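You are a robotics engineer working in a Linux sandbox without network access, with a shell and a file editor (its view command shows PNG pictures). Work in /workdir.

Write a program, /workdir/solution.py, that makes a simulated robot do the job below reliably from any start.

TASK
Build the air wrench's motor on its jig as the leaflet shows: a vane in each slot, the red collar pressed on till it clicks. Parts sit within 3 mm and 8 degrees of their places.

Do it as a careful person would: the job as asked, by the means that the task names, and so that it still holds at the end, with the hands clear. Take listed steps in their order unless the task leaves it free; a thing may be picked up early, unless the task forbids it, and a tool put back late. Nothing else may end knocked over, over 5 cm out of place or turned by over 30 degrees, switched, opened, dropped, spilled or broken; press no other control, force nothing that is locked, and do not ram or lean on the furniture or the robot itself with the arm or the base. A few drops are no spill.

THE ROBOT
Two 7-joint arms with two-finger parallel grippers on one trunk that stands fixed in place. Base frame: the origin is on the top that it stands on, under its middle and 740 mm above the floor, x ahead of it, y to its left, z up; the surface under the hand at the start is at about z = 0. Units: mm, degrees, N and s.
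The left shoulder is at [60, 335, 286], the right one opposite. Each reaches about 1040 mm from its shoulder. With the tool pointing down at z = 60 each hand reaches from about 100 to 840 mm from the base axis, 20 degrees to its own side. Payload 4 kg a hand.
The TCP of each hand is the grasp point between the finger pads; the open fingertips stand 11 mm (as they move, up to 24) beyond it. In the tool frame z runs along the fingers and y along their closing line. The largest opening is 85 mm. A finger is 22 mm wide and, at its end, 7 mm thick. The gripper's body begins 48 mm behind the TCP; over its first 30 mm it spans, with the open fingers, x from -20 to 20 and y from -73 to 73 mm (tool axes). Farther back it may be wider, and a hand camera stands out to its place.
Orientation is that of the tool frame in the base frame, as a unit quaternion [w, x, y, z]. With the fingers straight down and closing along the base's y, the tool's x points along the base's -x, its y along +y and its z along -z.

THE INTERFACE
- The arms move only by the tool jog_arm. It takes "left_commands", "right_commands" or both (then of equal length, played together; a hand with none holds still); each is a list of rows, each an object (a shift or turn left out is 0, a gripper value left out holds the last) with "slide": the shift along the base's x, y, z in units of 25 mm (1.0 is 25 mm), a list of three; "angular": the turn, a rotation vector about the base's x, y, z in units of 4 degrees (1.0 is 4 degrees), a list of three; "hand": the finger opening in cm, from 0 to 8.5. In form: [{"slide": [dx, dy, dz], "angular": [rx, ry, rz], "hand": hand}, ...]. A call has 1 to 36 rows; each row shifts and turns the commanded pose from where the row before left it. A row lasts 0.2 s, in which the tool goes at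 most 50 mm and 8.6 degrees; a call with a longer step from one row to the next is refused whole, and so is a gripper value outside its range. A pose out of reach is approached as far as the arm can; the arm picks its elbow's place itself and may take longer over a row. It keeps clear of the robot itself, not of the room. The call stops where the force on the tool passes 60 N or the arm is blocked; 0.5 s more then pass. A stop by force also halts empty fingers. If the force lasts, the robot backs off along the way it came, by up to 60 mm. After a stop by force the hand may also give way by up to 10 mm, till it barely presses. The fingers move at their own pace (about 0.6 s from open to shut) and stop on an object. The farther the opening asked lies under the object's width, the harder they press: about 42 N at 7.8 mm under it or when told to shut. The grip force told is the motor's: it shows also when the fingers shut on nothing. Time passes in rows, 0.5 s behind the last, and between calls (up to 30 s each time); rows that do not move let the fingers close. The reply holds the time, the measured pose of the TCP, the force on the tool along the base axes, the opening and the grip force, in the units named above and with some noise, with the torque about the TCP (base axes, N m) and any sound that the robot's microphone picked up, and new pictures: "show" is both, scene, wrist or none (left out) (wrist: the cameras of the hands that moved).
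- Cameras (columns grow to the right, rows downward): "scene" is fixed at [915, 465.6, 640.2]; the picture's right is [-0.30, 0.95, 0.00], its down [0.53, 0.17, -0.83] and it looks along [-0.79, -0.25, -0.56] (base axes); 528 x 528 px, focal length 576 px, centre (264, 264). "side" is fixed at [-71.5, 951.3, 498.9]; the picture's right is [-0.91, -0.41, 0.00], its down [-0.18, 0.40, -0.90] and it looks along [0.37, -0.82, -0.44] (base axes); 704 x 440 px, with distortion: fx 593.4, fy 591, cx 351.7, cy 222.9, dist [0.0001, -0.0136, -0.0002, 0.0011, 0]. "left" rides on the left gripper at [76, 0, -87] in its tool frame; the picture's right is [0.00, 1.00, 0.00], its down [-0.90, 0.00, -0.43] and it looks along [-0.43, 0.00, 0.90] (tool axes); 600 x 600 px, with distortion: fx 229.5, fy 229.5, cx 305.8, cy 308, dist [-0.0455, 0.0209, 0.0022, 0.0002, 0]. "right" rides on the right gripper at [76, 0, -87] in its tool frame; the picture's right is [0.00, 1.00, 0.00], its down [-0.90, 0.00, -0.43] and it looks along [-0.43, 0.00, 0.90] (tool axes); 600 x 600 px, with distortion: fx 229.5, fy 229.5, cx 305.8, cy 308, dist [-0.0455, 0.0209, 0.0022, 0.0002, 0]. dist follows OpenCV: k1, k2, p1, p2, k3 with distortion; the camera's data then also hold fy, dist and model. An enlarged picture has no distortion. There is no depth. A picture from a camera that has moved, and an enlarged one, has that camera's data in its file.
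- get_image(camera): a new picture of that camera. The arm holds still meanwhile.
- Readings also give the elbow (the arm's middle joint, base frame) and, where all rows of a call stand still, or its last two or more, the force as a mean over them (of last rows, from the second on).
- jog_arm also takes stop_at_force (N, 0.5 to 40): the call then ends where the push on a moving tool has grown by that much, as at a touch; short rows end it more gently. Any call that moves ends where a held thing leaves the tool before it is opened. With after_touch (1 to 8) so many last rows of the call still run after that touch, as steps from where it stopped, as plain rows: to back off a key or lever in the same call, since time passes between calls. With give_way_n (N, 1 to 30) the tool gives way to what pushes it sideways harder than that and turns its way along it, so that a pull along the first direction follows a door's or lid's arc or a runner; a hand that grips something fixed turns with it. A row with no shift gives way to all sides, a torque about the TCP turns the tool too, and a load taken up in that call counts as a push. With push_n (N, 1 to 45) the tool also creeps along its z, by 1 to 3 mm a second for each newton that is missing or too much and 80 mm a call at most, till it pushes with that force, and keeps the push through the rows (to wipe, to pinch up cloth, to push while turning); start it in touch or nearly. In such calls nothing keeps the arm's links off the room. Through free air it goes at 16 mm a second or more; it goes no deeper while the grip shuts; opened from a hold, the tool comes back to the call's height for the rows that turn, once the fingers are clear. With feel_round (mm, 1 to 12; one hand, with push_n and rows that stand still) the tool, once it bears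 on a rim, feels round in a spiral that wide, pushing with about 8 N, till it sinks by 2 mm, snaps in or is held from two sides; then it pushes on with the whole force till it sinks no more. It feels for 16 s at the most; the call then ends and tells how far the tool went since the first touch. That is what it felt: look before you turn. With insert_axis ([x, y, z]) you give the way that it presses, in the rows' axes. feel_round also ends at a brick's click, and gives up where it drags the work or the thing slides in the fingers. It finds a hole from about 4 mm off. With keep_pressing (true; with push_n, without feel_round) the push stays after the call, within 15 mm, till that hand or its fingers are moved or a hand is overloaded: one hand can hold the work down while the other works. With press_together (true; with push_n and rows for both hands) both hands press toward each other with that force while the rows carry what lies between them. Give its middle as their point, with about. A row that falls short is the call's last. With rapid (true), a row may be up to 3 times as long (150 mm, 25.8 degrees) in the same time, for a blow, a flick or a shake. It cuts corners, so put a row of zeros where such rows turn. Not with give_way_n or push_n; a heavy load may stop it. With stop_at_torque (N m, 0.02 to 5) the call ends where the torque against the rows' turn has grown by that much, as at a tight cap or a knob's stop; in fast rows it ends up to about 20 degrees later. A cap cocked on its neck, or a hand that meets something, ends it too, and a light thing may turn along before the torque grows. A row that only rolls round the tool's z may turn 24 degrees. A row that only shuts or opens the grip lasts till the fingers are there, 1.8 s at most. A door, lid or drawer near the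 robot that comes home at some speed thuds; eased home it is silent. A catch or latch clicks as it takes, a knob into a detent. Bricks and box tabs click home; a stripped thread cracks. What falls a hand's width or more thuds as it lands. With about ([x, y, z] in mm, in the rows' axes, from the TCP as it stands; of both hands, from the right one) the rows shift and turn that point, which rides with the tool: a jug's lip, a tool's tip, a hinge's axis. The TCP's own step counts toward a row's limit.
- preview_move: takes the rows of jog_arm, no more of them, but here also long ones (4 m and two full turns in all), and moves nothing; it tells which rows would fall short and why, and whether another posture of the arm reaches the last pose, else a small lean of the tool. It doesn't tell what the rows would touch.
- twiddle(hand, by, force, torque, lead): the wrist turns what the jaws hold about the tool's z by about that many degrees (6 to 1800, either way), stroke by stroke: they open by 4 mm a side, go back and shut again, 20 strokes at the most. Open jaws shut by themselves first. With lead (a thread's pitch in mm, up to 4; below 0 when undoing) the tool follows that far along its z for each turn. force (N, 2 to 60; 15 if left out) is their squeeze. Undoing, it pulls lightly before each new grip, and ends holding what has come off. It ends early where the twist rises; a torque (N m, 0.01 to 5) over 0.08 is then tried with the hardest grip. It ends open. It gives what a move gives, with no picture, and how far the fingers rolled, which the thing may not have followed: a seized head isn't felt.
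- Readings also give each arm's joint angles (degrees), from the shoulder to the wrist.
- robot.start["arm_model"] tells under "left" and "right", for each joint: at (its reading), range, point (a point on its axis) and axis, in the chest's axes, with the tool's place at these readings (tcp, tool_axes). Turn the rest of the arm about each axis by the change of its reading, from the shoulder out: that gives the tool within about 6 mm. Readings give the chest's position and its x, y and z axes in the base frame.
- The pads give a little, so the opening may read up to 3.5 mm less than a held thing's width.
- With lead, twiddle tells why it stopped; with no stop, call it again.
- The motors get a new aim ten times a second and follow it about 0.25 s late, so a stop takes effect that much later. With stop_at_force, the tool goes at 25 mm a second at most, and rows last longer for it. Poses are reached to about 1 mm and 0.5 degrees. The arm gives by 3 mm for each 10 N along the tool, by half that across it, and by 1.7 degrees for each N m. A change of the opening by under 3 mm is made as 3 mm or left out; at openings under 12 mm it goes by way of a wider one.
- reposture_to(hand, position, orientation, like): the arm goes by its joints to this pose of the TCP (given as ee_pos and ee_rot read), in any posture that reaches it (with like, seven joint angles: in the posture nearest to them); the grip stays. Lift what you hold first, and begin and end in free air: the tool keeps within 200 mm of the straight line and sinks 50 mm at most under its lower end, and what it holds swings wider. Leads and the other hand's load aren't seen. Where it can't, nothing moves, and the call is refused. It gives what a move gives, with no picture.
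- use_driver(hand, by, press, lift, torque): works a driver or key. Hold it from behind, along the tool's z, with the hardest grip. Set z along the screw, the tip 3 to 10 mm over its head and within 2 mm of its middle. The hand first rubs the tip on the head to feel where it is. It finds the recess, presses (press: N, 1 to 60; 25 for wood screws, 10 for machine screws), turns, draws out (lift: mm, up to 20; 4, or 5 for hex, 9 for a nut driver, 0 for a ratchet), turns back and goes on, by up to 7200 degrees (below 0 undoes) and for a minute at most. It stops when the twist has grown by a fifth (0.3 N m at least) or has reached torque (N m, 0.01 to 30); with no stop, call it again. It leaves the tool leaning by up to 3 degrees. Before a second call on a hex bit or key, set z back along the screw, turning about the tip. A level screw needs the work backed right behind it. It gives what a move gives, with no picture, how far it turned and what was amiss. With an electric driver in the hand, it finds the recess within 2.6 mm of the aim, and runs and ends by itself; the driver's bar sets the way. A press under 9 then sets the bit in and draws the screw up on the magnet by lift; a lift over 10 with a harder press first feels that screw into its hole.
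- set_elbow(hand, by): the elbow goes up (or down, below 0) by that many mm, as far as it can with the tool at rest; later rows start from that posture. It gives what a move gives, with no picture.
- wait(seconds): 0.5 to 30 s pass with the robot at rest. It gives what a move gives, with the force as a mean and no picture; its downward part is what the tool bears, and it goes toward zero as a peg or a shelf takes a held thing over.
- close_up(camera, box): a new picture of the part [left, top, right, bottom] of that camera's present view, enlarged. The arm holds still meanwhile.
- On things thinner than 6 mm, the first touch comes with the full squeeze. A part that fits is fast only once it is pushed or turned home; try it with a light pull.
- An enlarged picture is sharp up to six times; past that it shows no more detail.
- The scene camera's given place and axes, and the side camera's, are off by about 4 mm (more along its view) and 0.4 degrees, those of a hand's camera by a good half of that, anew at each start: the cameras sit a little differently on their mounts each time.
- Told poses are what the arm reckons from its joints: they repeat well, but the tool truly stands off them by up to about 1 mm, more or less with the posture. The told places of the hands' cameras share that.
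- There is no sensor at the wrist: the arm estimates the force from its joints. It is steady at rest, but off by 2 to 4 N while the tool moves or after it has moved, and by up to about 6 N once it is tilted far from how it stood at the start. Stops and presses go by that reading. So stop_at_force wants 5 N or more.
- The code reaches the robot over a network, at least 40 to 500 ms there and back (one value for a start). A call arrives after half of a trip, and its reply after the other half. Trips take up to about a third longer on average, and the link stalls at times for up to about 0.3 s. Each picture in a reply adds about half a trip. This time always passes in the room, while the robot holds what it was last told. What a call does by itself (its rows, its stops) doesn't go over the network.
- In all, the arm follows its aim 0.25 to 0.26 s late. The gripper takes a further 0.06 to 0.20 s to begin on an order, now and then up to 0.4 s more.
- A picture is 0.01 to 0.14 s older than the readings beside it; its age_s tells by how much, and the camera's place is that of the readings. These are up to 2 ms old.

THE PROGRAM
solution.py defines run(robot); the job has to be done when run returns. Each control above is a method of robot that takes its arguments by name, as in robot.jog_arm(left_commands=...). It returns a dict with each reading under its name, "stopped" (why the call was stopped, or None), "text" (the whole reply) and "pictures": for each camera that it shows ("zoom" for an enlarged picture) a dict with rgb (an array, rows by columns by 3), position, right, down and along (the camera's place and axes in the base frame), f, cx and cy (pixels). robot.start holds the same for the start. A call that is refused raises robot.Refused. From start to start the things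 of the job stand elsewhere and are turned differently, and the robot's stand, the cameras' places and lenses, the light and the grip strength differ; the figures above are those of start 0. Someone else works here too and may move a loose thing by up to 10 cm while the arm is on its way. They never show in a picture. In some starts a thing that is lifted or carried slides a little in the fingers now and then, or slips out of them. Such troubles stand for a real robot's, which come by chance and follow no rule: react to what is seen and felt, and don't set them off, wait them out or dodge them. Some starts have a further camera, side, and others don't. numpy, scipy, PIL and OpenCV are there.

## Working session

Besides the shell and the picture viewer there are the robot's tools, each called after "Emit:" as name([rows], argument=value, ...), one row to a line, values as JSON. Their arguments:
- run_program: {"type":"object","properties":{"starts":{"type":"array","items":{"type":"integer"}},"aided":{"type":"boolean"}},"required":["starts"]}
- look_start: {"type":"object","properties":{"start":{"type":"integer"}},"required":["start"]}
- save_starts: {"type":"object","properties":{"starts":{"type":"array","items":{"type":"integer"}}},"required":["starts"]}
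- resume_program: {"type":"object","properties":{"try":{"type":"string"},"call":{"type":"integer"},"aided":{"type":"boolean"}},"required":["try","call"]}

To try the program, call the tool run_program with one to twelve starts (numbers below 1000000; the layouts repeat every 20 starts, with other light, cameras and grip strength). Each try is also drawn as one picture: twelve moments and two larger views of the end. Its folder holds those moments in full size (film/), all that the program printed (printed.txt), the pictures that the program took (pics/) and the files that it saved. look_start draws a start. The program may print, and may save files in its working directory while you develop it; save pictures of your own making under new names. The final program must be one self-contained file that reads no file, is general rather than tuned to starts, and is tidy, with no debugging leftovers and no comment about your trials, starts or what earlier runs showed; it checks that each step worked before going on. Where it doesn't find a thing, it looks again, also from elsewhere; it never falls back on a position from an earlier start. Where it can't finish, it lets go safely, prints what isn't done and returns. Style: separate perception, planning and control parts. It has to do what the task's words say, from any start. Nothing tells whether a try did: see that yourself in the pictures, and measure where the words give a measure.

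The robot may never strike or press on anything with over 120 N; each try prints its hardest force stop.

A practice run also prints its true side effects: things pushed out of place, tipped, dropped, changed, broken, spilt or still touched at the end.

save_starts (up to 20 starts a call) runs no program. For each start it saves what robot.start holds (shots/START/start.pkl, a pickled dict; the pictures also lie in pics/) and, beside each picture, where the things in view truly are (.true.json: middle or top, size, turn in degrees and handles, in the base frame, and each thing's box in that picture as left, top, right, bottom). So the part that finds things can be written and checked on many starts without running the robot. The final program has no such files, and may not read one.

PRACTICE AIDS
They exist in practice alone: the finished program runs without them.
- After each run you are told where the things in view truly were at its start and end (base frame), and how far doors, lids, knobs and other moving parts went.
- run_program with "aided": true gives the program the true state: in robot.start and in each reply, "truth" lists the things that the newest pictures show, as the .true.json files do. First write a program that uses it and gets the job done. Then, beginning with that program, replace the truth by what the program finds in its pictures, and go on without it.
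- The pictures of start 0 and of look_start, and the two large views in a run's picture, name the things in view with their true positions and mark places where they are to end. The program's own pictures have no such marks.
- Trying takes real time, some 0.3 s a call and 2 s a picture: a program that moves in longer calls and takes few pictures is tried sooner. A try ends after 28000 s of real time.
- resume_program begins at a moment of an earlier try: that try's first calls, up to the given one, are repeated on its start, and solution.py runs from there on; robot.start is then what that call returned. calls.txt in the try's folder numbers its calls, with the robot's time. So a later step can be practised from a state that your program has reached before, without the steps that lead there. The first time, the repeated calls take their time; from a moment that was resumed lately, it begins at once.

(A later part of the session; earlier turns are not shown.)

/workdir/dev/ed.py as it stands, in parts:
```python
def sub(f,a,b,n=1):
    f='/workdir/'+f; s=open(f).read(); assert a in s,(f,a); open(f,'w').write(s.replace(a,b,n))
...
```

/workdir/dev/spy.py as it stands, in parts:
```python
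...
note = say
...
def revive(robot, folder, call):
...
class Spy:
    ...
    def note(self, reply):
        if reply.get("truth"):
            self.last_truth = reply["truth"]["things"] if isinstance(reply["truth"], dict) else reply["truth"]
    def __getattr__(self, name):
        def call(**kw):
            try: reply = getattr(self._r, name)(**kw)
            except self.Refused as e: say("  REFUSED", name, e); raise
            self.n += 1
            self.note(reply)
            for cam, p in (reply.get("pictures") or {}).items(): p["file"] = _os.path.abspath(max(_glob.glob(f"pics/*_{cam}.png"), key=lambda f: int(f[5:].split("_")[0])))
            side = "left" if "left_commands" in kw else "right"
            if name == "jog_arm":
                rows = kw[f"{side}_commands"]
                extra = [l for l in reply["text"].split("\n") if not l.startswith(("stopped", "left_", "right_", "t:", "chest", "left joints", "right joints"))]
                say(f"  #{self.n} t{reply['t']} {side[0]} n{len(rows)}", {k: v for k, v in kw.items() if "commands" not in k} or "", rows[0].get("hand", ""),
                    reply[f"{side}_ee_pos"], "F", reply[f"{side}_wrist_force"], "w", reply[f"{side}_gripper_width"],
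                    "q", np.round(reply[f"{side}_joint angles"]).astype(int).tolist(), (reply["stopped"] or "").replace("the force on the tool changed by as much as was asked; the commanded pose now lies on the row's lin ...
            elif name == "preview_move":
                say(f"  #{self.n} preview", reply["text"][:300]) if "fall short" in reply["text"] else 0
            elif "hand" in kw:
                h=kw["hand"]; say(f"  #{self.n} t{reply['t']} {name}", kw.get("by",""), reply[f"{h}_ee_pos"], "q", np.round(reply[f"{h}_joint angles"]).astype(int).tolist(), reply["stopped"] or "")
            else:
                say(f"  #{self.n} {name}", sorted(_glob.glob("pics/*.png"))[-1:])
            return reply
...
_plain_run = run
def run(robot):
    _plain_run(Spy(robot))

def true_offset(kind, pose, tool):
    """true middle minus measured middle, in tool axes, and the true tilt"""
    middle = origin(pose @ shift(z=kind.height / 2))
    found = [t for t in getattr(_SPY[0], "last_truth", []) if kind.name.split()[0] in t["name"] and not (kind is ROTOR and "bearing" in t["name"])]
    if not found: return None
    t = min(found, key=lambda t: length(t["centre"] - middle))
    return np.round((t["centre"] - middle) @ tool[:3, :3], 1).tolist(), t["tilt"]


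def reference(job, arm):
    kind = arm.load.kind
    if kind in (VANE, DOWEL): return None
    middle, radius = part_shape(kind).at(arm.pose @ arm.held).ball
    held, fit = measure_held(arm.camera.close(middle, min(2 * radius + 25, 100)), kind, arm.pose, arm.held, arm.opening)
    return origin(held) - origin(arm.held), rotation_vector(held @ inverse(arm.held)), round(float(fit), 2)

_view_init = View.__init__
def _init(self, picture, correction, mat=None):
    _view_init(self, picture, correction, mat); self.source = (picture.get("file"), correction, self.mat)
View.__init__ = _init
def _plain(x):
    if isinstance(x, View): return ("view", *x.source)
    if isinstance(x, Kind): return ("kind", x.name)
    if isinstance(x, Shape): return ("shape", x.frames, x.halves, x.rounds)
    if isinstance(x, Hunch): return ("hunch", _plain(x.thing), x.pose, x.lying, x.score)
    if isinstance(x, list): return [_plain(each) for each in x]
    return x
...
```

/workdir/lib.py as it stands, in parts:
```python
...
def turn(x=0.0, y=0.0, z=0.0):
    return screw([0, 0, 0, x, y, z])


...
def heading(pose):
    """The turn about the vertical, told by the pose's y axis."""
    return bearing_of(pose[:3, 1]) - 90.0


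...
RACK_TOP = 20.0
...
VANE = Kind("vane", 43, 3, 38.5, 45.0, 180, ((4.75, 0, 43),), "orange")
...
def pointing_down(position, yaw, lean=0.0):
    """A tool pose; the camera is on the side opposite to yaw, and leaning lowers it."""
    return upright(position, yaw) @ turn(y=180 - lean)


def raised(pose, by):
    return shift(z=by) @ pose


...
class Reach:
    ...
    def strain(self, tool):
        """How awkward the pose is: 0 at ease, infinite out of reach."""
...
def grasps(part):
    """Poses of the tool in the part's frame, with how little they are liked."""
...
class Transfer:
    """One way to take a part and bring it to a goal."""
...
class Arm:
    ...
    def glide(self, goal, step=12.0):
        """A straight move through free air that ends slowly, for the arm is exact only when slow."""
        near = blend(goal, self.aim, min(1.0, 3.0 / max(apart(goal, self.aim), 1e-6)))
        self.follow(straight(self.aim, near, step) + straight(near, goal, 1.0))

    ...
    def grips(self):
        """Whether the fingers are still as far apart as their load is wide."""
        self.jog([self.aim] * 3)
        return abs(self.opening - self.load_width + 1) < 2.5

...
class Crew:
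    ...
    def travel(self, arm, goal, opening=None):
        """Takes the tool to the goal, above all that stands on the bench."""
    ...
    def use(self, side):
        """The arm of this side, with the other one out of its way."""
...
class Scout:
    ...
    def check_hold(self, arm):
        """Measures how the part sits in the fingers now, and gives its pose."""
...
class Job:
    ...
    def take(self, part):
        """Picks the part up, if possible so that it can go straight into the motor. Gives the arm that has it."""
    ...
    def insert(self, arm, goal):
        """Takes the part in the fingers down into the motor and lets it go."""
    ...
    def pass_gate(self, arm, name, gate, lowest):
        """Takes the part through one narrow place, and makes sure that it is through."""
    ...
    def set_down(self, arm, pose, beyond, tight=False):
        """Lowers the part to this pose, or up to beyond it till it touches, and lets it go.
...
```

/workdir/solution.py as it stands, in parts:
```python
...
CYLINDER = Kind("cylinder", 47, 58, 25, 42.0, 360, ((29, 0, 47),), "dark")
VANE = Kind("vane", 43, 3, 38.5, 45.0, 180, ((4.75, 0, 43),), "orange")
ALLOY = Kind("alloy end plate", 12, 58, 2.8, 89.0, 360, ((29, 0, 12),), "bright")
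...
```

```bash
cd /workdir
for r in 025_start2 025_start4 024_start2 024_start4; do echo $r; awk '/^== /{k=$2} /^hold/{print k, $0}' runs/$r/log.txt | grep -v vane | sed 's/  */ /g; s/\[ /[/g; s/ \]/]/g' | cut -c1-150 | head -17; done
```

```text
025_start2
dowel hold [-0.21 -0.26 96.64] moved [-0.44 -0.26 0.34] [0.07 -0.34 -0.] fit 0.97 true ([-0.7, -0.1, 0.6], 0) tilt 0.31
bronze hold [6.6 -0.42 26.3] moved [-0.07 -0.42 1.07] [0.12 -0.43 0.36] fit 0.94 true ([1.0, 0.9, -0.6], 0) tilt 0.57
bronze hold [6.61 -0.1 26.47] moved [0.01 0.33 0.17] [-0.07 0.08 -0.02] fit 0.94 true ([0.3, 0.7, -1.2], 1) tilt 0.26
bronze hold [6.56 -0.13 26.75] moved [-0.05 -0.03 0.28] [0.11 -0.27 0.1] fit 0.93 true ([0.9, 0.3, -2.0], 0) tilt 0.5
rotor hold [-21.68 0.39 83.94] moved [-0.29 0.39 -0.73] [-0.1 -0.27 -0.77] fit 0.9 true ([-1.1, 0.7, 0.1], 0) tilt 0.54
cylinder hold [-0.57 -0.46 45.39] moved [-0.34 -0.46 0.49] [0.16 -0.69 2.51] fit 0.8 true ([-0.4, -0.6, -0.4], 0) tilt 0.69
cylinder hold [-0.65 -0.32 45.65] moved [-0.08 0.14 0.26] [-0.12 -0.15 -0.18] fit 0.86 true ([-0.1, 0.2, -0.8], 1) tilt 0.05
cylinder hold [-0.54 -0.23 45.32] moved [0.11 0.09 -0.34] [0.02 0.22 -0.09] fit 0.77 true ([-0.7, -0.0, -0.9], 1) tilt 0.2
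cylinder hold [-0.98 -0.31 45.41] moved [-0.45 -0.08 0.1] [0.07 -0.88 0.07] fit 0.84 true ([-0.8, 0.2, -1.2], 0) tilt 0.77
alloy hold [0.12 -0.28 21.8] moved [0.03 -0.28 -0.2] [-0.35 0.3 -0.04] fit 0.98 true ([-1.2, -0.1, 0.1], 0) tilt 0.35
alloy hold [0.1 -0.18 22.04] moved [-0.02 0.1 0.24] [0.1 -0.26 0.33] fit 0.96 true ([-1.2, -0.1, -0.2], 0) tilt 0.26
alloy hold [0.12 -0.12 22.] moved [0.02 0.06 -0.04] [-0.05 0.16 0.08] fit 0.96 true ([-0.9, -0.8, -0.2], 0) tilt 0.12
alloy hold [0.14 -0.09 21.95] moved [0.02 0.03 -0.05] [0.08 0.2 0.13] fit 0.95 true ([-1.2, -0.1, 0.1], 0) tilt 0.37
bearing hold [0.13 -0.16 27.41] moved [0.12 -0.16 0.01] [0.03 1.1 0.] fit 0.96 true ([-0.7, 0.6, 0.6], 0) tilt 0.91
025_start4
dowel hold [-0.41 0.21 97.81] moved [-0.71 0.21 0.81] [-0.09 -0.54 0.] fit 0.98 true ([0.6, -0.0, -1.3], 0) tilt 0.32
bronze hold [8.23 -0.1 26.23] moved [-0.02 -0.1 0.07] [-0.04 -0.12 -0.12] fit 0.88 true ([0.7, -0.0, -0.6], 0) tilt 0.18
bronze hold [8.23 0.02 26.51] moved [-0. 0.12 0.28] [0.08 -0.01 0.09] fit 0.87 true ([-0.2, -0.3, -0.5], 0) tilt 0.27
bronze hold [7.58 -0.26 27.46] moved [-0.65 -0.28 0.96] [0.23 -3.64 0.95] fit 0.62 true ([0.1, -0.4, -1.4], 3) tilt 3.73
bronze hold [8.29 -0.44 26.1] moved [0.71 -0.18 -1.36] [0.2 3.66 0.14] fit 0.69 true ([-0.2, 0.7, -1.1], 0) tilt 0.96
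rotor hold [0.29 0.5 86.39] moved [-0.18 0.5 0.39] [0.08 -0.16 -0.21] fit 0.93 true ([-0.4, -0.4, -0.3], 0) tilt 0.09
cylinder hold [3.43 -0.58 46.28] moved [-1.58 -0.58 0.95] [0.08 0.35 -1.75] fit 0.97 true ([0.6, -0.5, -0.5], 0) tilt 0.64
cylinder hold [3.44 -0.28 46.12] moved [0.01 0.3 -0.17] [-0.02 0.03 -0.16] fit 0.99 true ([0.0, 0.0, -0.8], 0) tilt 0.22
cylinder hold [3.39 -0.26 46.29] moved [-0.05 0.02 0.17] [-0.07 -0.11 0.12] fit 0.97 true ([0.3, -0.4, -0.7], 0) tilt 0.35
cylinder hold [3.94 -0.07 45.97] moved [0.56 0.19 -0.32] [0.04 -0.53 0.02] fit 0.98 true ([-0.1, 0.0, -0.7], 1) tilt 0.87
cylinder hold [4.74 -0.41 44.62] moved [0.8 -0.34 -1.36] [-0.08 1.53 0.05] fit 0.9 true ([-0.8, -0.1, -0.1], 1) tilt 1.41
alloy hold [-0.8 0.11 22.03] moved [-0.84 0.11 -0.07] [0.14 -0.27 -0.29] fit 0.98 true ([-0.5, -0.3, 0.2], 0) tilt 0.18
alloy hold [-0.85 -0.02 23.22] moved [-0.06 -0.13 1.18] [0.03 -0.58 -0.22] fit 0.99 true ([0.3, 0.2, -1.5], 0) tilt 0.71
alloy hold [-0.83 0.3 22.81] moved [0.02 0.32 -0.4] [-0.04 0.18 -0.16] fit 0.98 true ([0.6, 0.2, -0.8], 0) tilt 0.18
alloy hold [-0.79 -0.09 22.48] moved [0.04 -0.39 -0.33] [-0.05 0.37 0.27] fit 0.99 true ([0.2, -0.0, -0.6], 1) tilt 0.52
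alloy hold [-0.79 0.26 22.36] moved [0. 0.35 -0.12] [0.04 0.02 -0.1] fit 0.97 true ([-0.5, -0.6, -0.3], 0) tilt 0.18
alloy hold [-0.84 0.19 22.64] moved [-0.05 -0.07 0.28] [0.03 -0.45 -0.13] fit 0.99 true ([-0.1, -0.0, -0.8], 0) tilt 0.34
024_start2
dowel hold [-2.15 -0.37 102.12] moved [-2. -0.37 4.72] [-0.01 -1.37 -0.] fit 0.95 true ([0.3, 0.8, -4.2], 0) tilt 1.42
bronze hold [6.99 -0.24 25.58] moved [-0.26 -0.24 0.77] [0.19 0.41 0.08] fit 0.99 true ([0.7, -0.4, -0.3], 0) tilt 0.2
bronze hold [7.01 -0.08 25.68] moved [0.01 0.17 0.09] [-0.27 0. -0.24] fit 0.97 true ([1.1, 0.1, -1.0], 0) tilt 0.36
bronze hold [6.88 -0.14 25.58] moved [-0.12 -0.07 -0.1] [0.18 -0.06 0.23] fit 0.96 true ([0.7, -0.1, -0.7], 0) tilt 0.37
rotor hold [-22.75 -0.03 86.38] moved [-0.22 -0.03 1.13] [-0.33 -0.18 -0.65] fit 0.88 true ([0.5, -0.4, -0.9], 0) tilt 0.23
cylinder hold [-1.37 0.17 45.21] moved [-0.88 0.17 0.91] [-0.15 -0.4 -0.22] fit 0.89 true ([0.8, -0.3, -0.8], 0) tilt 0.44
cylinder hold [-1.13 -0.25 45.41] moved [0.24 -0.42 0.2] [0.17 0.05 0.07] fit 0.89 true ([0.5, -0.5, -1.4], 1) tilt 0.19
cylinder hold [-1.52 -0.16 45.01] moved [-0.38 0.09 -0.4] [-0.13 0.08 -0.01] fit 0.88 true ([0.3, 0.1, -1.5], 1) tilt 0.25
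cylinder hold [-1.26 0.3 45.13] moved [0.26 0.46 0.12] [0. -0.83 -0.07] fit 0.88 true ([0.8, -0.8, -1.2], 0) tilt 1.03
cylinder hold [-1.57 0.01 45.07] moved [-0.31 -0.28 -0.06] [0.14 0.04 0.06] fit 0.88 true ([-0.1, -0.4, -0.6], 1) tilt 0.06
cylinder hold [-1.66 0.17 45.56] moved [-0.09 0.16 0.49] [-0.05 -0.13 0.1] fit 0.89 true ([0.9, -0.2, -0.8], 1) tilt 0.05
cylinder hold [-2.58 -0.3 44.97] moved [-2.92 -0.3 1.04] [0.07 -1.7 0.31] fit 0.88 true ([1.2, -0.5, -0.6], 1) tilt 1.68
cylinder hold [-2.11 -0.19 45.21] moved [0.47 0.11 0.24] [0.03 -0.03 0.16] fit 0.86 true ([-0.3, -0.4, -0.9], 1) tilt 0.1
cylinder hold [-2.21 -0.04 45.23] moved [-0.09 0.15 0.01] [-0.13 0.12 -0.19] fit 0.89 true ([0.6, -0.4, -1.5], 1) tilt 0.1
cylinder hold [-2.43 -0.07 45.6] moved [-0.23 -0.03 0.37] [-0.42 0.22 0.05] fit 0.9 true ([0.4, -0.3, -1.1], 1) tilt 0.63
cylinder hold [-2.26 0.04 45.46] moved [0.17 0.11 -0.14] [-0. 0.04 0.1] fit 0.9 true ([0.3, -0.2, -1.4], 1) tilt 0.15
cylinder hold [-2.2 0.31 45.67] moved [0.07 0.27 0.2] [-0.03 0.02 -0.07] fit 0.9 true ([0.4, -0.9, -1.6], 1) tilt 0.14
024_start4
dowel hold [-0.56 0.46 97.78] moved [-0.84 0.46 0.48] [-0.04 -0.58 -0.] fit 0.97 true ([-0.2, -0.8, -0.4], 0) tilt 0.69
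bronze hold [9.91 0.14 25.46] moved [1.32 0.14 -0.57] [0.89 -1.01 2.33] fit 0.88 true ([-1.8, -0.2, 1.2], 0) tilt 1.14
bronze hold [10. 0.07 25.38] moved [0.09 -0.07 -0.08] [-0.1 0.13 -0.15] fit 0.88 true ([-1.3, -0.7, 0.6], 1) tilt 0.11
bronze hold [8.89 -0.21 26.3] moved [-1.11 -0.28 0.92] [-0.36 -2.46 -1.06] fit 0.81 true ([-0.8, -0.7, -0.4], 2) tilt 2.19
bronze hold [8.81 -0.04 26.56] moved [-0.08 0.18 0.26] [-0.08 -1.77 0.28] fit 0.84 true ([-0.7, 0.2, -0.2], 1) tilt 1.83
bronze hold [8.43 0.03 26.39] moved [-0.37 0.06 -0.17] [-0.06 -0.01 -0.3] fit 0.79 true ([-0.5, 0.1, -0.8], 1) tilt 0.15
bronze hold [9.48 0.38 26.02] moved [1.05 0.35 -0.37] [0.32 -0.5 1.15] fit 0.88 true ([-1.6, -0.7, 0.6], 0) tilt 0.77
bronze hold [8.91 -0.07 26.85] moved [-0.57 -0.45 0.83] [-0.06 0.02 -0.38] fit 0.88 true ([-1.0, -0.2, -0.6], 1) tilt 0.2
bronze hold [8.73 0.08 26.07] moved [-0.18 0.15 -0.78] [-0.14 0.38 -0.35] fit 0.85 true ([-0.8, -0.2, -0.0], 1) tilt 0.34
bronze hold [9.52 0.02 25.64] moved [0.79 -0.06 -0.43] [-0.17 -0.73 0.72] fit 0.86 true ([-1.5, 0.2, 0.4], 0) tilt 1.0
bronze hold [8.14 -0.12 26.62] moved [-1.37 -0.14 0.98] [-0.03 0.29 -1.31] fit 0.78 true ([-0.2, 0.1, -1.0], 1) tilt 0.45
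bronze hold [8.52 -0.2 26.57] moved [0.37 -0.07 -0.05] [0.15 -0. 0.26] fit 0.84 true ([-0.6, -0.6, -0.3], 1) tilt 0.13
bronze hold [8.1 0. 26.73] moved [-0.42 0.2 0.16] [0.05 -2.25 0.24] fit 0.85 true ([-0.8, -0.5, -0.6], 1) tilt 2.3
bronze hold [7.71 0.03 26.81] moved [-0.38 0.03 0.08] [-0.37 -0.15 -0.65] fit 0.84 true ([-0.1, -0.2, -0.6], 0) tilt 0.43
bronze hold [7.44 -0.08 27.28] moved [-0.27 -0.11 0.47] [0.15 -0.41 0.12] fit 0.86 true ([0.3, 0.1, -0.7], 1) tilt 0.23
bronze hold [8.94 -0.21 25.91] moved [1.5 -0.13 -1.36] [-0.33 -0.05 0.69] fit 0.88 true ([-1.5, 0.3, 0.9], 1) tilt 0.58
bronze hold [7.44 -0.15 27.55] moved [-1.5 0.05 1.63] [0.14 0.57 -3.83] fit 0.86 true ([0.4, -0.3, -1.2], 1) tilt 0.82
```

```bash
cd /workdir && cat dev/tools.py; cat src/11_shapes.py | sed -n 40,85p; cat src/21_patterns.py
```

```text
import sys,json,glob,time; sys.path.insert(0,'/workdir')
from lib import *
np.set_printoptions(precision=2,suppress=True,linewidth=170)
def pic(f):
    d=json.load(open(f.replace('.png','.json'))); d['rgb']=cv2.imread(f)[:,:,::-1].copy(); return d
def draw(view,outline,pose,im=None,col=(0,255,0)):
    im=view.rgb[:,:,::-1].copy() if im is None else im
    for p in outline.in_picture(view,pose)[0]: cv2.circle(im,tuple(np.round((p-.5)*8).astype(int)),8,col,-1,cv2.LINE_AA,3)
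    return im
def sheet(ims,cols,size=400,out='/workdir/v/a.png'):
    ims=[cv2.resize(i,(size,size),interpolation=cv2.INTER_AREA) for i in ims]; ims+=[ims[0]*0]*(-len(ims)%cols)
    cv2.imwrite(out,np.vstack([np.hstack(ims[i:i+cols]) for i in range(0,len(ims),cols)]))
def truth(s):
    T={}
    for f in glob.glob(f'/workdir/shots/{s%20}/pics/*.true.json'):
        for t in json.load(open(f))['things']: T[t['name']]=t
    d=T['long dowel']; jig=upright([*d['centre'][:2],0],d['yaw']+90)@shift(-70,-150)
    return T,jig
def ortho(v,P,z,half,res=.2):
    gx=np.arange(-half[0],half[0],res)+res/2; gy=np.arange(-half[1],half[1],res)+res/2
    X,Y=np.meshgrid(gx,gy); pts=moved(P,np.dstack([X,Y,X*0+z]))
    return View.sample(v.rgb,v.project(pts))[:,:,::-1].copy()
def shapefit(views,poses,build,p0,names,free=(0,1,5),win=(.9,.5,.35),show=None):
    """joint fit of shape parameters and per-view pose"""
    n=len(p0); k=len(free); x=np.r_[p0,np.zeros(k*len(views))]
    def P(x,i):
        m=np.zeros(6); m[list(free)]=x[n+k*i:n+k*i+k]; return poses[i]@screw(m)
    for w in win:
        E=[]
        for i,v in enumerate(views):
            o=build(*x[:n]); px,nm=o.in_picture(v,P(x,i)); sc=v.pixels_per_mm(moved(P(x,i),o.points[0])); off,wt=edge_offsets(v,px,nm,max(2,w*sc)); E.append((px+off[:,None]*nm,nm,wt,sc))
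        def err(x):
            o=build(*x[:n]); return np.concatenate([((v.project(moved(P(x,i),o.points))-e[0])*e[1]).sum(1)*e[2]/e[3]/.08 for i,(v,e) in enumerate(zip(views,E))]+[(x-np.r_[p0,np.zeros(k*len(views))])/2])
        x=least_squares(err,x,loss='cauchy').x
    print(dict(zip(names.split(),np.round(x[:n],2).tolist()))); o=build(*x[:n])
    for i,v in enumerate(views): print('  ',origin(P(x,i)),round(heading(P(x,i)),1),round(support(v,o,P(x,i),.25),2))
    return [draw(v,o,P(x,i)) for i,v in enumerate(views)]
import pickle
def at_state(run,call,side,picture):
    """view, tool pose, state for a picture taken after this checkpoint"""
    folder=glob.glob(f'/workdir/runs/{run}*')[0]
    st=pickle.load(open(f'{folder}/state_{call:04d}.pkl','rb')); d,load,corr,mat=st['arms'][side]
    v=View(pic(f'{folder}/pics/{picture:03d}_zoom.png'),corr,mat)
    class R: pass
    r=R(); r.start=pickle.load(open(st['start'],'rb')); arm=Arm(r,side)
    return v,v.told@inverse(arm.camera.mount),st
def crop(im,view,point,half,size=600):
    c=view.project(np.array(point)); h=half*view.pixels_per_mm(point); s=size/(2*h)
    return cv2.warpAffine(im,np.array([[s,0,size/2-s*(c[0]-.5)],[0,s,size/2-s*(c[1]-.5)]]),(size,size),flags=cv2.INTER_CUBIC)
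def big(view,items,point,half,size=600,gamma=1):
    """enlarged crop with outlines drawn afterwards; items = (outline,pose,colour)"""
    im=(255*(view.rgb[:,:,::-1]/255.)**gamma).astype(np.uint8)
    im=crop(im,view,point,half,size); c=view.project(np.array(point)); s=size/(2*half*view.pixels_per_mm(point))
    for o,pose,col in items:
        for p in o.in_picture(view,pose)[0]: cv2.circle(im,tuple(np.round(((p-c)*s+size/2)*8).astype(int)),12,col,-1,cv2.LINE_AA,3)
    return im

KINDS={k.name:k for k in (DOWEL,BRONZE,ROTOR,CYLINDER,VANE,ALLOY,BEARING,COLLAR)}
def _real(x):
    if isinstance(x,list): return [_real(e) for e in x]
    if isinstance(x,tuple) and x and isinstance(x[0],str):
        if x[0]=='view': v=View(pic(x[1]),x[2],x[3]); v.file=x[1]; return v
        if x[0]=='kind': return KINDS[x[1]]
        if x[0]=='shape': return Shape(x[1],x[2],x[3],[np.zeros((1,3))])
        if x[0]=='hunch': return Hunch(_real(x[1]),*x[2:])
    if isinstance(x,tuple) and x==LOOSE: return LOOSE
    return x
def fits(runs,fn=None,thing=None):
    """recorded perception calls: (run, call, name, args, result, truth)"""
    for f in sorted(glob.glob(f'/workdir/runs/{runs}*/fits.pkl')):
        with open(f,'rb') as s:
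            while True:
                try: name,n,args,res,tr=pickle.load(s)
                except EOFError: break
                t=args[1][1] if args[1][0]=='hunch' else args[1]; t=t if isinstance(t,str) else t[1]
                if (fn is None or name==fn) and (thing is None or t.startswith(thing)): yield f.split('/')[-2],n,name,_real(args),res,tr
    edges = []
    for axis in range(3):
        ticks = list(spans)
        ticks[axis] = np.linspace(*spans[axis], int(np.clip(np.ptp(spans[axis]) / 15, 2, 12)))
        edges.append(np.stack(np.meshgrid(*ticks), axis=-1).reshape(-1, 3))
    return Shape(shift(*spans.mean(axis=1))[None], np.ptp(spans, axis=1)[None] / 2, np.array([False]),
                 [np.unique(np.vstack(edges), axis=0)])


def post(radius, bottom, top):
    rims = [radius * direction(angle) + [0, 0, z] for angle in range(0, 360, 15 if radius > 8 else 45)
            for z in (bottom, (bottom + top) / 2, top)]
    return Shape(shift(z=(bottom + top) / 2)[None], np.array([[radius, radius, (top - bottom) / 2]]),
                 np.array([True]), [np.array(rims)])


def joined(shapes):
    return sum(shapes[1:], shapes[0])


FINGER_HALF_WIDTH = 11.0
WRIST_BEHIND = 309.5


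def tip_reach(opening):
    """How far the fingertips stand beyond the TCP: they swing on links of fixed length."""
    return np.sqrt(57.15 ** 2 - (opening / 2 - 4.9) ** 2) - 32.5


@lru_cache(maxsize=None)
def hand_shape(opening):
    """The gripper with its camera and the wrist, in the tool frame."""
    inner, tip, pad = opening / 2, tip_reach(opening), (-FINGER_HALF_WIDTH, FINGER_HALF_WIDTH)
    finger = (box(pad, (inner, inner + 7), (tip - 5, tip)) + box(pad, (inner, inner + 13), (tip - 35, tip - 5))
              + box((-16, 16), (inner, inner + 31), (-48, tip - 35)))
    return (finger + finger.at(turn(z=180)) + box((-20, 20), (-73, 73), (-78, -48))
            + box((54, 98), (-23, 23), (-112, -65)) + box((-61, 60), (-25, 25), (-122, -84))
            + post(46, -WRIST_BEHIND - 45, -78))


@lru_cache(maxsize=None)
def part_shape(kind, padding=0.0):
    if kind is VANE:
        half_x, half_y = kind.bulk[0][0] + padding, kind.width / 2 + padding
        return box((-half_x, half_x), (-half_y, half_y), (0, kind.height + padding))
    return joined([post(radius + padding, bottom, top + padding) for radius, bottom, top in kind.bulk])


# ======================================================================================
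# Perception: rough places, from colours
# ======================================================================================

@dataclass
class Patch:
    """Level spots of a thing that show one colour ("-name": any other), and how much that counts."""
    colour: str
    z: float
    spots: np.ndarray
    weight: float = 1.0


def band(inner, outer, x=0.0, y=0.0):
    angles = np.radians(np.arange(0, 360, 5))
    rings = [np.stack([x + r * np.cos(angles), y + r * np.sin(angles)], axis=1) for r in np.linspace(inner, outer, 4)]
    return np.vstack(rings)


def block(half_x, half_y, x=0.0, y=0.0):
    xs, ys = (np.linspace(-half, half, int(np.clip(half, 3, 40))) for half in (half_x, half_y))
    return np.array([(x + i, y + j) for i in xs for j in ys])


def border(half_x, half_y, half_width=2.0):
    sides = np.vstack([block(half_width, half_y, x=half_x), block(half_x, half_width, y=half_y)])
    return np.vstack([sides, -sides])


@lru_cache(maxsize=None)
def lying_pattern(kind):
    spots = np.stack(np.meshgrid(np.arange(-60, 61.0), np.arange(-40, 41.0)), axis=-1).reshape(-1, 2)
    z = kind.lying[2, 3]
    away = part_shape(kind).at(kind.lying).distances(np.column_stack([spots, np.full(len(spots), z)]))
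    return [Patch(kind.colour, z, spots[away < -0.4], 2), Patch("mat", z, spots[(away > 4) & (away < 9)], 2)]


LEAFLET_WIDTH, LEAFLET_HEIGHT, LEAFLET_DEPTH = 420.0, 265.0, 193.0

# The leaflet's origin is the middle of its foot, and it leans back along its x.
PATTERNS = {
    "jig": [Patch("slate", JIG_FLOOR, band(3, 33)), Patch("grey", 10, block(36, 46)),
            Patch("mat", 0, border(48, 58), 0.7)],
    "rack": [Patch("-mat", 8, block(19, 97), 2), Patch("dark", 8, border(17, 95)), Patch("mat", 0, border(29, 107)),
             Patch("orange", 45, np.vstack([block(1, 3, y=y) for y in RACK_POCKETS]), 0.4)],
    "stand": [Patch("dark", 8, block(25, 58), 2), Patch("mat", 0, block(2, 55, x=35)), Patch("mat", 0, block(2, 55, x=-35)),
              Patch("mat", 0, block(22, 2, y=68), 0.5), Patch("mat", 0, block(22, 2, y=-68), 0.5),
              Patch("-orange", 40, block(15, 60), 4)],
    "leaflet": [Patch("paper", 8, block(3, 205, x=6)), Patch("mat", 0, block(3, 205, x=-7)),
                Patch("mat", 0, np.vstack([block(6, 12, x=4, y=y) for y in (-228, 228)]), 0.5)],
    DOWEL: [Patch("grey", 92, band(0, 1.2)), Patch("-bright", 92, band(1.9, 2.4), 0.5), Patch("-bright", 92, band(3, 5))],
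    BRONZE: [Patch("orange", 13, band(10, 26)), Patch("-orange", 13, band(35, 40), 0.5), Patch("mat", 0, band(33, 38), 0.3)],
    ROTOR: [Patch("grey", ROTOR_SHOULDER, band(8, 15)), Patch("bright", ROTOR_SHOULDER, band(8, 15), 0.3),
            Patch("grey", 80, band(0, 3.5), 0.5), Patch("-grey", ROTOR_SHOULDER, band(20, 26), 1.5),
            Patch("mat", 0, band(22, 28), 0.3)],
    CYLINDER: [Patch("dark", 47, band(24, 27), 2), Patch("-dark", 47, band(32, 37)), Patch("-grey", 0, band(0, 14), 0.5),
               Patch("mat", 0, band(33, 38), 0.5)],
    VANE: [Patch("orange", 43, block(4.2, 0.9)), Patch("-orange", 43, border(6.2, 2.7, 0.4), 0.7)],
    ALLOY: [Patch("bright", 12, band(18, 26)), Patch("grey", 12, band(18, 26)), Patch("-bright", 12, band(33, 38), 2),
            Patch("mat", 0, band(33, 38), 0.5)],
    BEARING: [Patch("blue", 8, band(8.7, 10.7), 0.5), Patch("-blue", 8, band(0, 4), 0.5), Patch("mat", 0, band(18, 23), 0.7)],
    COLLAR: [Patch("red", 9, band(7.5, 10)), Patch("-red", 9, band(17, 22)), Patch("mat", 0, band(16, 21), 0.7)],
}


def likeness(view, pattern, pose):
    """How well the colours around the pose agree with the pattern (0 to 1)."""
    score = 1.0
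    for patch in pattern:
        pixels = view.project(moved(pose, np.column_stack([patch.spots, np.full(len(patch.spots), patch.z)])))
        share = View.sample(view.colours[patch.colour.lstrip("-")], pixels).mean()
        score *= float(np.clip(1 - share if patch.colour[0] == "-" else share, 0, 1)) ** patch.weight
    return score


class Map:
    """Pictures redrawn as a plan of part of the bench, in which patterns are looked for."""

    def __init__(self, views, middle, half, cell=2.0, unseen=0.0):
        self.views, self.cell, self.unseen = views, cell, unseen
        ticks = [middle[k] + np.arange(-half[k], half[k] + cell / 2, cell) for k in (0, 1)]
        self.grid = np.stack(np.meshgrid(*ticks), axis=-1)
        self._levels, self._layers = {}, {}

    def _level(self, z):
        """For each view: where it shows the cells at this height, and how well."""
        if z not in self._levels:
            points = np.dstack([self.grid, np.full(self.grid.shape[:2], z)])
            self._levels[z] = []
            for view in self.views:
                pixels = view.project(points)
                rays = points - origin(view.pose)
                steepness = -rays[..., 2] / np.linalg.norm(rays, axis=-1)
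                visible = view.shows(pixels) & (rays @ view.pose[:3, 2] > 0) & (steepness > 0.45)
                self._levels[z].append((pixels, visible * View.sample(view.open, pixels) * steepness ** 4))
        return self._levels[z]

    def layer(self, colour, z):
        if (colour, z) not in self._layers:
            total, weight = 1e-3 * self.unseen, 1e-3
            for view, (pixels, quality) in zip(self.views, self._level(z)):
                value = View.sample(view.colours[colour.lstrip("-")], pixels)
                total = total + quality * (1 - value if colour[0] == "-" else value)
                weight = weight + quality
            self._layers[colour, z] = (total / weight).astype(np.float32)
        return self._layers[colour, z]

    def _mean(self, patch, yaw, base):
        cos, sin, _ = direction(yaw)
        cells = np.round(patch.spots @ [[cos, sin], [-sin, cos]] / self.cell).astype(int)
        reach = abs(cells).max()
        kernel = np.zeros((2 * reach + 1, 2 * reach + 1), np.float32)
        np.add.at(kernel, (cells[:, 1] + reach, cells[:, 0] + reach), 1.0 / len(cells))
        return cv2.filter2D(self.layer(patch.colour, base + patch.z), -1, kernel, borderType=cv2.BORDER_CONSTANT)

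    def find(self, pattern, yaws=(0,), base=0.0, allowed=None, count=1, spacing=25.0):
        """The best places for a pattern that stands at height base, as (score, pose), best first."""
        best, best_yaw = np.zeros(self.grid.shape[:2]), np.zeros(self.grid.shape[:2])
        for yaw in yaws:
            score = np.prod([np.clip(self._mean(patch, yaw, base), 0, 1) ** patch.weight for patch in pattern], axis=0)
            best_yaw[score > best] = yaw
            best = np.maximum(best, score)
        if allowed is not None:
            best = best * allowed(self.grid)
        best = cv2.GaussianBlur(best, (0, 0), 0.8)
        places = []
        for _ in range(count):
            at = np.unravel_index(best.argmax(), best.shape)
            places.append((float(best[at]), upright([*self.grid[at], base], best_yaw[at])))
            best = best * (np.linalg.norm(self.grid - self.grid[at], axis=-1) > spacing)
        return places
```

```bash
cd /workdir && cat res.sh build.py dev/show.sh dev/ed.py; cat src/20_view.py | sed -n 1,95p
```

```text
#!/bin/bash
# res.sh RUN CALL [parts]
cd /workdir; sed -e "s/folder, call = .*/folder, call = '$1', $2/" -e "s/STOP_AFTER/${3:-99}/g" dev/resume.py > dev/r_.py; python3 build.py spy r_
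"""build.py            -> clean solution.py ; build.py spy [x] -> with logging and dev hooks"""
import glob,sys,re
text=''.join(open(f).read() for f in sorted(glob.glob('/workdir/src/*.py')))
open('/workdir/lib.py','w').write(text+'\n\ndef note(*a): print(*a) if VERBOSE[0] else 0\nVERBOSE=[0]\ndef checkpoint(j): return 0\ndef true_offset(*a): return 0\ndef reference(*a): return 0\n')
if len(sys.argv)==1: text=re.sub(r'(?m)^ +note\(.*\n','',text)
for extra in sys.argv[1:]: text+='\n\n'+open(f'/workdir/dev/{extra}.py').read()
compile(text,'solution.py','exec'); open('/workdir/solution.py','w').write(text)
#!/bin/bash
# show.sh run [from-pattern]  compact log
f=$(ls -d /workdir/runs/$1* | head -1)/log.txt
sed -n "/${2:-.}/,\$p" $f | grep -v 'close_up\|get_image' | sed 's/, /,/g' | cut -c1-${W:-220}
def sub(f,a,b,n=1):
    f='/workdir/'+f; s=open(f).read(); assert a in s,(f,a); open(f,'w').write(s.replace(a,b,n))
def between(f,start,end,new):
    f='/workdir/'+f; s=open(f).read(); a=s.index(start); b=s.index(end,a) if end else len(s); open(f,'w').write(s[:a]+new+s[b:])


# ======================================================================================
# Perception: pictures
# ======================================================================================

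class View:
    """One picture, with its camera's pose and lens."""

    def __init__(self, picture, correction, mat=None):
        self.rgb = np.asarray(picture["rgb"])
        self.open = np.ones(self.rgb.shape[:2], np.float32)    # 0 where the hand hides the room
        left, _, right = np.linalg.svd(np.column_stack([picture[k] for k in ("right", "down", "along")]))
        self.told = shift(*picture["position"])
        self.told[:3, :3] = left @ right
        self.pose = self.told @ correction
        self.focal = np.array([picture["f"], picture.get("fy", picture["f"])])
        self.centre = np.array([picture["cx"], picture["cy"]])
        self.lens = picture.get("dist")
        self.mat = self._mat_colour() if mat is None else mat

    def _mat_colour(self):
        """The colour of the bench's teal mat, against which all others are judged."""
        pixels = self.rgb[::3, ::3].reshape(-1, 3).astype(float)
        teal = (pixels[:, 1] > 1.15 * pixels[:, 0]) & (pixels[:, 1] > 60) & (pixels[:, 2] < 1.25 * pixels[:, 1])
        if teal.sum() < 50:
            return np.array([125.0, 175.0, 175.0])
        pixels = pixels[teal]
        return np.median(pixels[pixels[:, 1] >= np.percentile(pixels[:, 1], 30)], axis=0)

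    def project(self, points, pose=None):
        pose = self.pose if pose is None else pose
        local = (np.asarray(points, float) - pose[:3, 3]) @ pose[:3, :3]
        flat = local[..., :2] / np.maximum(local[..., 2:], 1e-3)
        if self.lens is not None:
            k1, k2, p1, p2, k3 = self.lens
            x, y = np.clip(flat[..., 0], -3, 3), np.clip(flat[..., 1], -3, 3)
            r2 = x * x + y * y
            scale = 1 + r2 * (k1 + r2 * (k2 + r2 * k3))
            flat = np.stack([x * scale + 2 * p1 * x * y + p2 * (r2 + 2 * x * x),
                             y * scale + 2 * p2 * x * y + p1 * (r2 + 2 * y * y)], axis=-1)
        return flat * self.focal + self.centre

    def shows(self, pixels, margin=2):
        rows, columns = self.rgb.shape[:2]
        return np.all((pixels > margin) & (pixels < [columns - margin, rows - margin]), axis=-1)

    def hide(self, solids):
        """Marks as hidden what lies behind these convex solids, each given by points."""
        for points in solids:
            points = points[(points - origin(self.pose)) @ self.pose[:3, 2] > 10]
            if len(points) > 2:
                corners = np.clip(self.project(points), -3000, 3000).astype(np.int32)
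                cv2.fillConvexPoly(self.open, cv2.convexHull(corners), 0.0)

    def pixels_per_mm(self, point):
        return self.focal[0] / max(1.0, (np.asarray(point) - origin(self.pose)) @ self.pose[:3, 2])

    @staticmethod
    def sample(image, pixels):
        """The image's values at pixel positions of any shape."""
        flat = np.clip(pixels.reshape(-1, 2) - 0.5, -9, 9000).astype(np.float32)
        padded = np.resize(flat, (len(flat) // 512 + 1, 512, 2))
        values = cv2.remap(image, padded, None, cv2.INTER_LINEAR, borderMode=cv2.BORDER_REPLICATE)
        return values.reshape(-1, *image.shape[2:])[:len(flat)].reshape(*pixels.shape[:-1], *image.shape[2:])

    @cached_property
    def tones(self):
        """The picture for finding edges: smoothed, with its dark range stretched."""
        return cv2.GaussianBlur(np.sqrt(self.rgb / self.mat).astype(np.float32), (0, 0), 0.8)

    @cached_property
    def colours(self):
        """For each named colour, how much each pixel looks like it (0 to 1)."""
        ratio = np.log(cv2.GaussianBlur(self.rgb.astype(np.float32), (0, 0), 0.6) / self.mat + 0.03)
        light = ratio[..., 1]
        red, blue = ratio[..., 0] - light, ratio[..., 2] - light

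        def ramp(value, zero, one):
            return np.clip((value - zero) / (one - zero), 0, 1).astype(np.float32)

        grey = ramp(red, 0.09, 0.17) * ramp(red, 0.55, 0.42) * ramp(abs(blue - 0.03), 0.2, 0.12)
        return {
            "mat": ramp(abs(red), 0.15, 0.08) * ramp(abs(blue), 0.09, 0.04) * ramp(light, -1.0, -0.6),
            "grey": grey,
            "bright": grey * ramp(light, -0.15, 0.1),
            "slate": grey * ramp(light, -0.05, -0.2) * ramp(blue, 0.01, 0.04),
            "dark": ramp(light, -0.3, -0.5) * ramp(red, 0.55, 0.42) * np.maximum(grey, ramp(light, -0.7, -1.0)),
            "paper": ramp(red, 0.12, 0.2) * ramp(red, 0.55, 0.45) * ramp(blue, 0.0, -0.025) * ramp(blue, -0.25, -0.15)
                     * ramp(light, -0.6, -0.3),
            "orange": ramp(red, 0.3, 0.5) * ramp(blue, -0.15, -0.35),
            "yellow": ramp(red, 0.25, 0.35) * ramp(red, 0.75, 0.6) * ramp(blue, -0.2, -0.5),
            "red": ramp(red, 0.55, 0.85) * ramp(blue, -0.28, -0.14),
            "blue": ramp(blue, 0.13, 0.3),
        }
```

View /workdir/runs/025_start4/film.png

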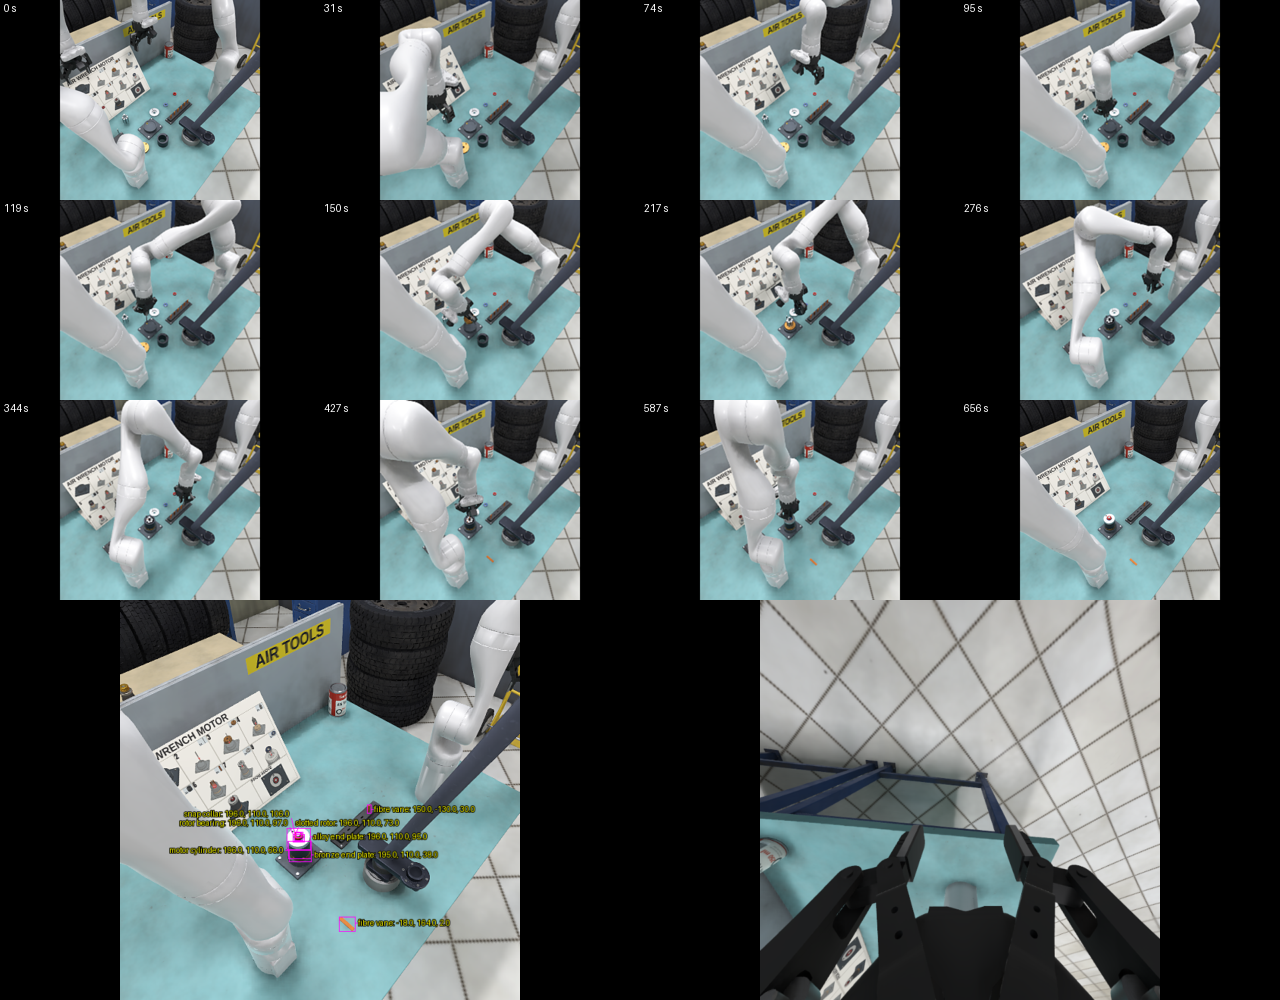

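```bash
cd /workdir && cat dev/resume.py && python3 - <<'E'
import sys; sys.path.insert(0,'dev')
from ed import *
sub('dev/spy.py','''"w", reply[f"{side}_gripper_width"],''','''"g", reply[f"{side}_grasp_force"], "w", reply[f"{side}_gripper_width"],''')
open('dev/x_slip.py','w').write('''
def run(robot):
    spy = Spy(robot)
    job = revive(spy, "025_start4", 213)
    object.__setattr__(VANE, "tips", 27.0)
    todo = [p for p in job.bench.parts if p.kind is VANE and not p.built]
    for part in todo + todo[:3]:
        try:
            note("== vane", part.angle)
            arm = job.crew.use("left")
            grasp = next(g for g, d in grasps(part))
            if arm.reach.strain(part.pose @ grasp) > arm.reach.strain(part.pose @ turn(z=180) @ grasp): grasp = turn(z=180) @ grasp
            job.plan_for = lambda part: Transfer(0, "left", grasp, None)
            job.take(part)
            home = arm.aim
            job.scout.check_hold(arm)
            job.crew.travel(arm, pointing_down([110, 150, 190], heading(home)))
            job.scout.check_hold(arm)
            for k in range(3):
                arm.glide(raised(arm.aim, -20))
            job.scout.check_hold(arm)
            job.crew.travel(arm, home)
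            job.scout.check_hold(arm)
            goal = part.pocket
            job.pass_gate(arm, "rest", raised(goal, RACK_TOP - goal[2, 3]), goal[2, 3])
            job.set_down(arm, goal, 1.5)
        except Setback as s:
            note("SETBACK", s); arm.load = None
''')
E
python3 build.py spy x_slip
```

```text
def run(robot):
    folder, call = open("/workdir/dev/at.txt").read().split()
    job = revive(Spy(robot), folder, int(call))
    job.scout.survey = lambda: None
    todo = [p for p in job.bench.parts if not p.built]
    try:
        for part in todo[:STOP_AFTER]:
            job.build_in(part)
        if STOP_AFTER >= len(todo): job.clear()
    except (Unfinished, Setback) as reason: print("Stopped", reason)
```

Emit:
resume_program(try="025_start4", call=213, aided=true)

```text
start 4: the program crashed; ended at 310 s after 5 calls; force stops 0; side effects: none; picture: runs/026_start4/film.png
truly, at the start (base frame, mm): long dowel middle [265.0, 260.0, 54.0], turned -90.0 degrees; bronze end plate middle [139.0, 215.0, 8.0], turned -170.0 degrees; slotted rotor middle [322.0, 175.0, 40.0], turned 31.0 degrees; motor cylinder middle [89.0, 123.0, 24.0], turned 168.0 degrees; fibre vane middle [150.0, -10.0, 30.0], turned -90.0 degrees; fibre vane middle [150.0, -40.0, 30.0], turned -90.0 degrees; fibre vane middle [150.0, -70.0, 30.0], turned -90.0 degrees; fibre vane middle [150.0, -100.0, 30.0], turned -90.0 degrees; fibre vane middle [150.0, -130.0, 30.0], turned -90.0 degrees; fibre vane middle [150.0, -160.0, 30.0], turned -90.0 degrees; alloy end plate middle [253.0, 19.0, 6.0], turned -109.0 degrees; rotor bearing middle [243.0, -69.0, 4.0], turned 72.0 degrees; snap collar middle [261.0, -175.0, 5.0], turned -57.0 degrees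; leaflet middle [500.0, 112.0, 133.0], turned -89.0 degrees; tool oil tin middle [557.0, -450.0, 55.0], turned -76.0 degrees
truly, at the end (base frame, mm): long dowel middle [219.0, 109.0, 60.0], turned -90.0 degrees; bronze end plate middle [195.0, 110.0, 38.0], turned -89.0 degrees; slotted rotor middle [195.0, 110.0, 73.0], turned 30.0 degrees; motor cylinder middle [196.0, 110.0, 66.0], turned -91.0 degrees; fibre vane middle [150.0, -10.0, 30.0], turned -90.0 degrees; fibre vane middle [150.0, -40.0, 30.0], turned -90.0 degrees; fibre vane middle [150.0, -70.0, 30.0], turned -90.0 degrees; fibre vane middle [150.0, -100.0, 30.0], turned -90.0 degrees; fibre vane middle [150.0, -130.0, 30.0], turned -90.0 degrees; fibre vane middle [206.0, 116.0, 67.0], turned 31.0 degrees; alloy end plate middle [253.0, 19.0, 6.0], turned -109.0 degrees; rotor bearing middle [243.0, -69.0, 4.0], turned 72.0 degrees; snap collar middle [261.0, -175.0, 5.0], turned -57.0 degrees; leaflet middle [500.0, 112.0, 133.0], turned -89.0 degrees
Traceback (most recent call last):
  File "solution.py", line 2076, in run
    job.take(part)
    ~~~~~~~~^^^^^^
  File "solution.py", line 1786, in take
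    self.scout.confirm(arm, part)
    ~~~~~~~~~~~~~~~~~~^^^^^^^^^^^
  File "solution.py", line 1642, in confirm
    pose, fit = measure(view, kind, part.pose, 6, SMALL_TURNS if kind.period else (0,), screens)
                ~~~~~~~^^^^^^^^^^^^^^^^^^^^^^^^^^^^^^^^^^^^^^^^^^^^^^^^^^^^^^^^^^^^^^^^^^^^^^^^^
  File "solution.py", line 2060, in measure
    def measure(view, thing, guess, reach, turns, screens=(), freedom=FLAT): return _measure5(view, thing, guess, reach, turns, screens, freedom)
                                                                                    ~~~~~~~~~^^^^^^^^^^^^^^^^^^^^^^^^^^^^^^^^^^^^^^^^^^^^^^^^^^^^
  File "solution.py", line 2049, in call
    try: result = function(*args)
                  ~~~~~~~~^^^^^^^
  File "solution.py", line 2057, in _measure5
    def _measure5(view, thing, guess, reach, turns, screens, freedom): return _measure(view, thing, guess, reach, turns, screens, freedom)
                                                                              ~~~~~~~~^^^^^^^^^^^^^^^^^^^^^^^^^^^^^^^^^^^^^^^^^^^^^^^^^^^^
  File "solution.py", line 661, in measure
    rings, step = seen(RINGS[thing], guess), 0.25 if thing is VANE else max(0.5, reach / 14)
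                       ~~~~~^^^^^^^
KeyError: Kind(name='vane', height=43, width=3, tips=27.0, seat=45.0, period=180, bulk=((4.75, 0, 43),), colour='orange', chamfer=0.5, pressed=False)
```

```bash
cd /workdir && sed -i '/object.__setattr__/d' dev/x_slip.py && python3 build.py spy x_slip && sed -i 's/Kind("vane", 43, 3, 38.5,/Kind("vane", 43, 3, 27.0,/' solution.py && grep -c '3, 27.0' solution.py
```

```text
1
```

Emit:
resume_program(try="025_start4", call=213, aided=true)

```text
start 4: the program ran to its end; ended at 558 s after 209 calls; force stops 0; side effects: none; picture: runs/027_start4/film.png
truly, at the start (base frame, mm): long dowel middle [265.0, 260.0, 54.0], turned -90.0 degrees; bronze end plate middle [139.0, 215.0, 8.0], turned -170.0 degrees; slotted rotor middle [322.0, 175.0, 40.0], turned 31.0 degrees; motor cylinder middle [89.0, 123.0, 24.0], turned 168.0 degrees; fibre vane middle [150.0, -10.0, 30.0], turned -90.0 degrees; fibre vane middle [150.0, -40.0, 30.0], turned -90.0 degrees; fibre vane middle [150.0, -70.0, 30.0], turned -90.0 degrees; fibre vane middle [150.0, -100.0, 30.0], turned -90.0 degrees; fibre vane middle [150.0, -130.0, 30.0], turned -90.0 degrees; fibre vane middle [150.0, -160.0, 30.0], turned -90.0 degrees; alloy end plate middle [253.0, 19.0, 6.0], turned -109.0 degrees; rotor bearing middle [243.0, -69.0, 4.0], turned 72.0 degrees; snap collar middle [261.0, -175.0, 5.0], turned -57.0 degrees; leaflet middle [500.0, 112.0, 133.0], turned -89.0 degrees; tool oil tin middle [557.0, -450.0, 55.0], turned -76.0 degrees
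truly, at the end (base frame, mm): long dowel middle [219.0, 109.0, 60.0], turned -90.0 degrees; bronze end plate middle [195.0, 110.0, 38.0], turned -89.0 degrees; slotted rotor middle [195.0, 110.0, 73.0], turned 30.0 degrees; motor cylinder middle [196.0, 110.0, 66.0], turned -91.0 degrees; fibre vane middle [150.0, -10.0, 30.0], turned -90.0 degrees; fibre vane middle [150.0, -40.0, 30.0], turned -90.0 degrees; fibre vane middle [150.0, -70.0, 30.0], turned -90.0 degrees; fibre vane middle [201.0, -128.0, 2.0], turned 15.0 degrees; fibre vane middle [143.0, -82.0, 27.0], turned 180.0 degrees; fibre vane middle [206.0, 116.0, 67.0], turned 31.0 degrees; alloy end plate middle [253.0, 19.0, 6.0], turned -109.0 degrees; rotor bearing middle [243.0, -69.0, 4.0], turned 72.0 degrees; snap collar middle [261.0, -175.0, 5.0], turned -57.0 degrees; leaflet middle [500.0, 112.0, 133.0], turned -89.0 degrees
```

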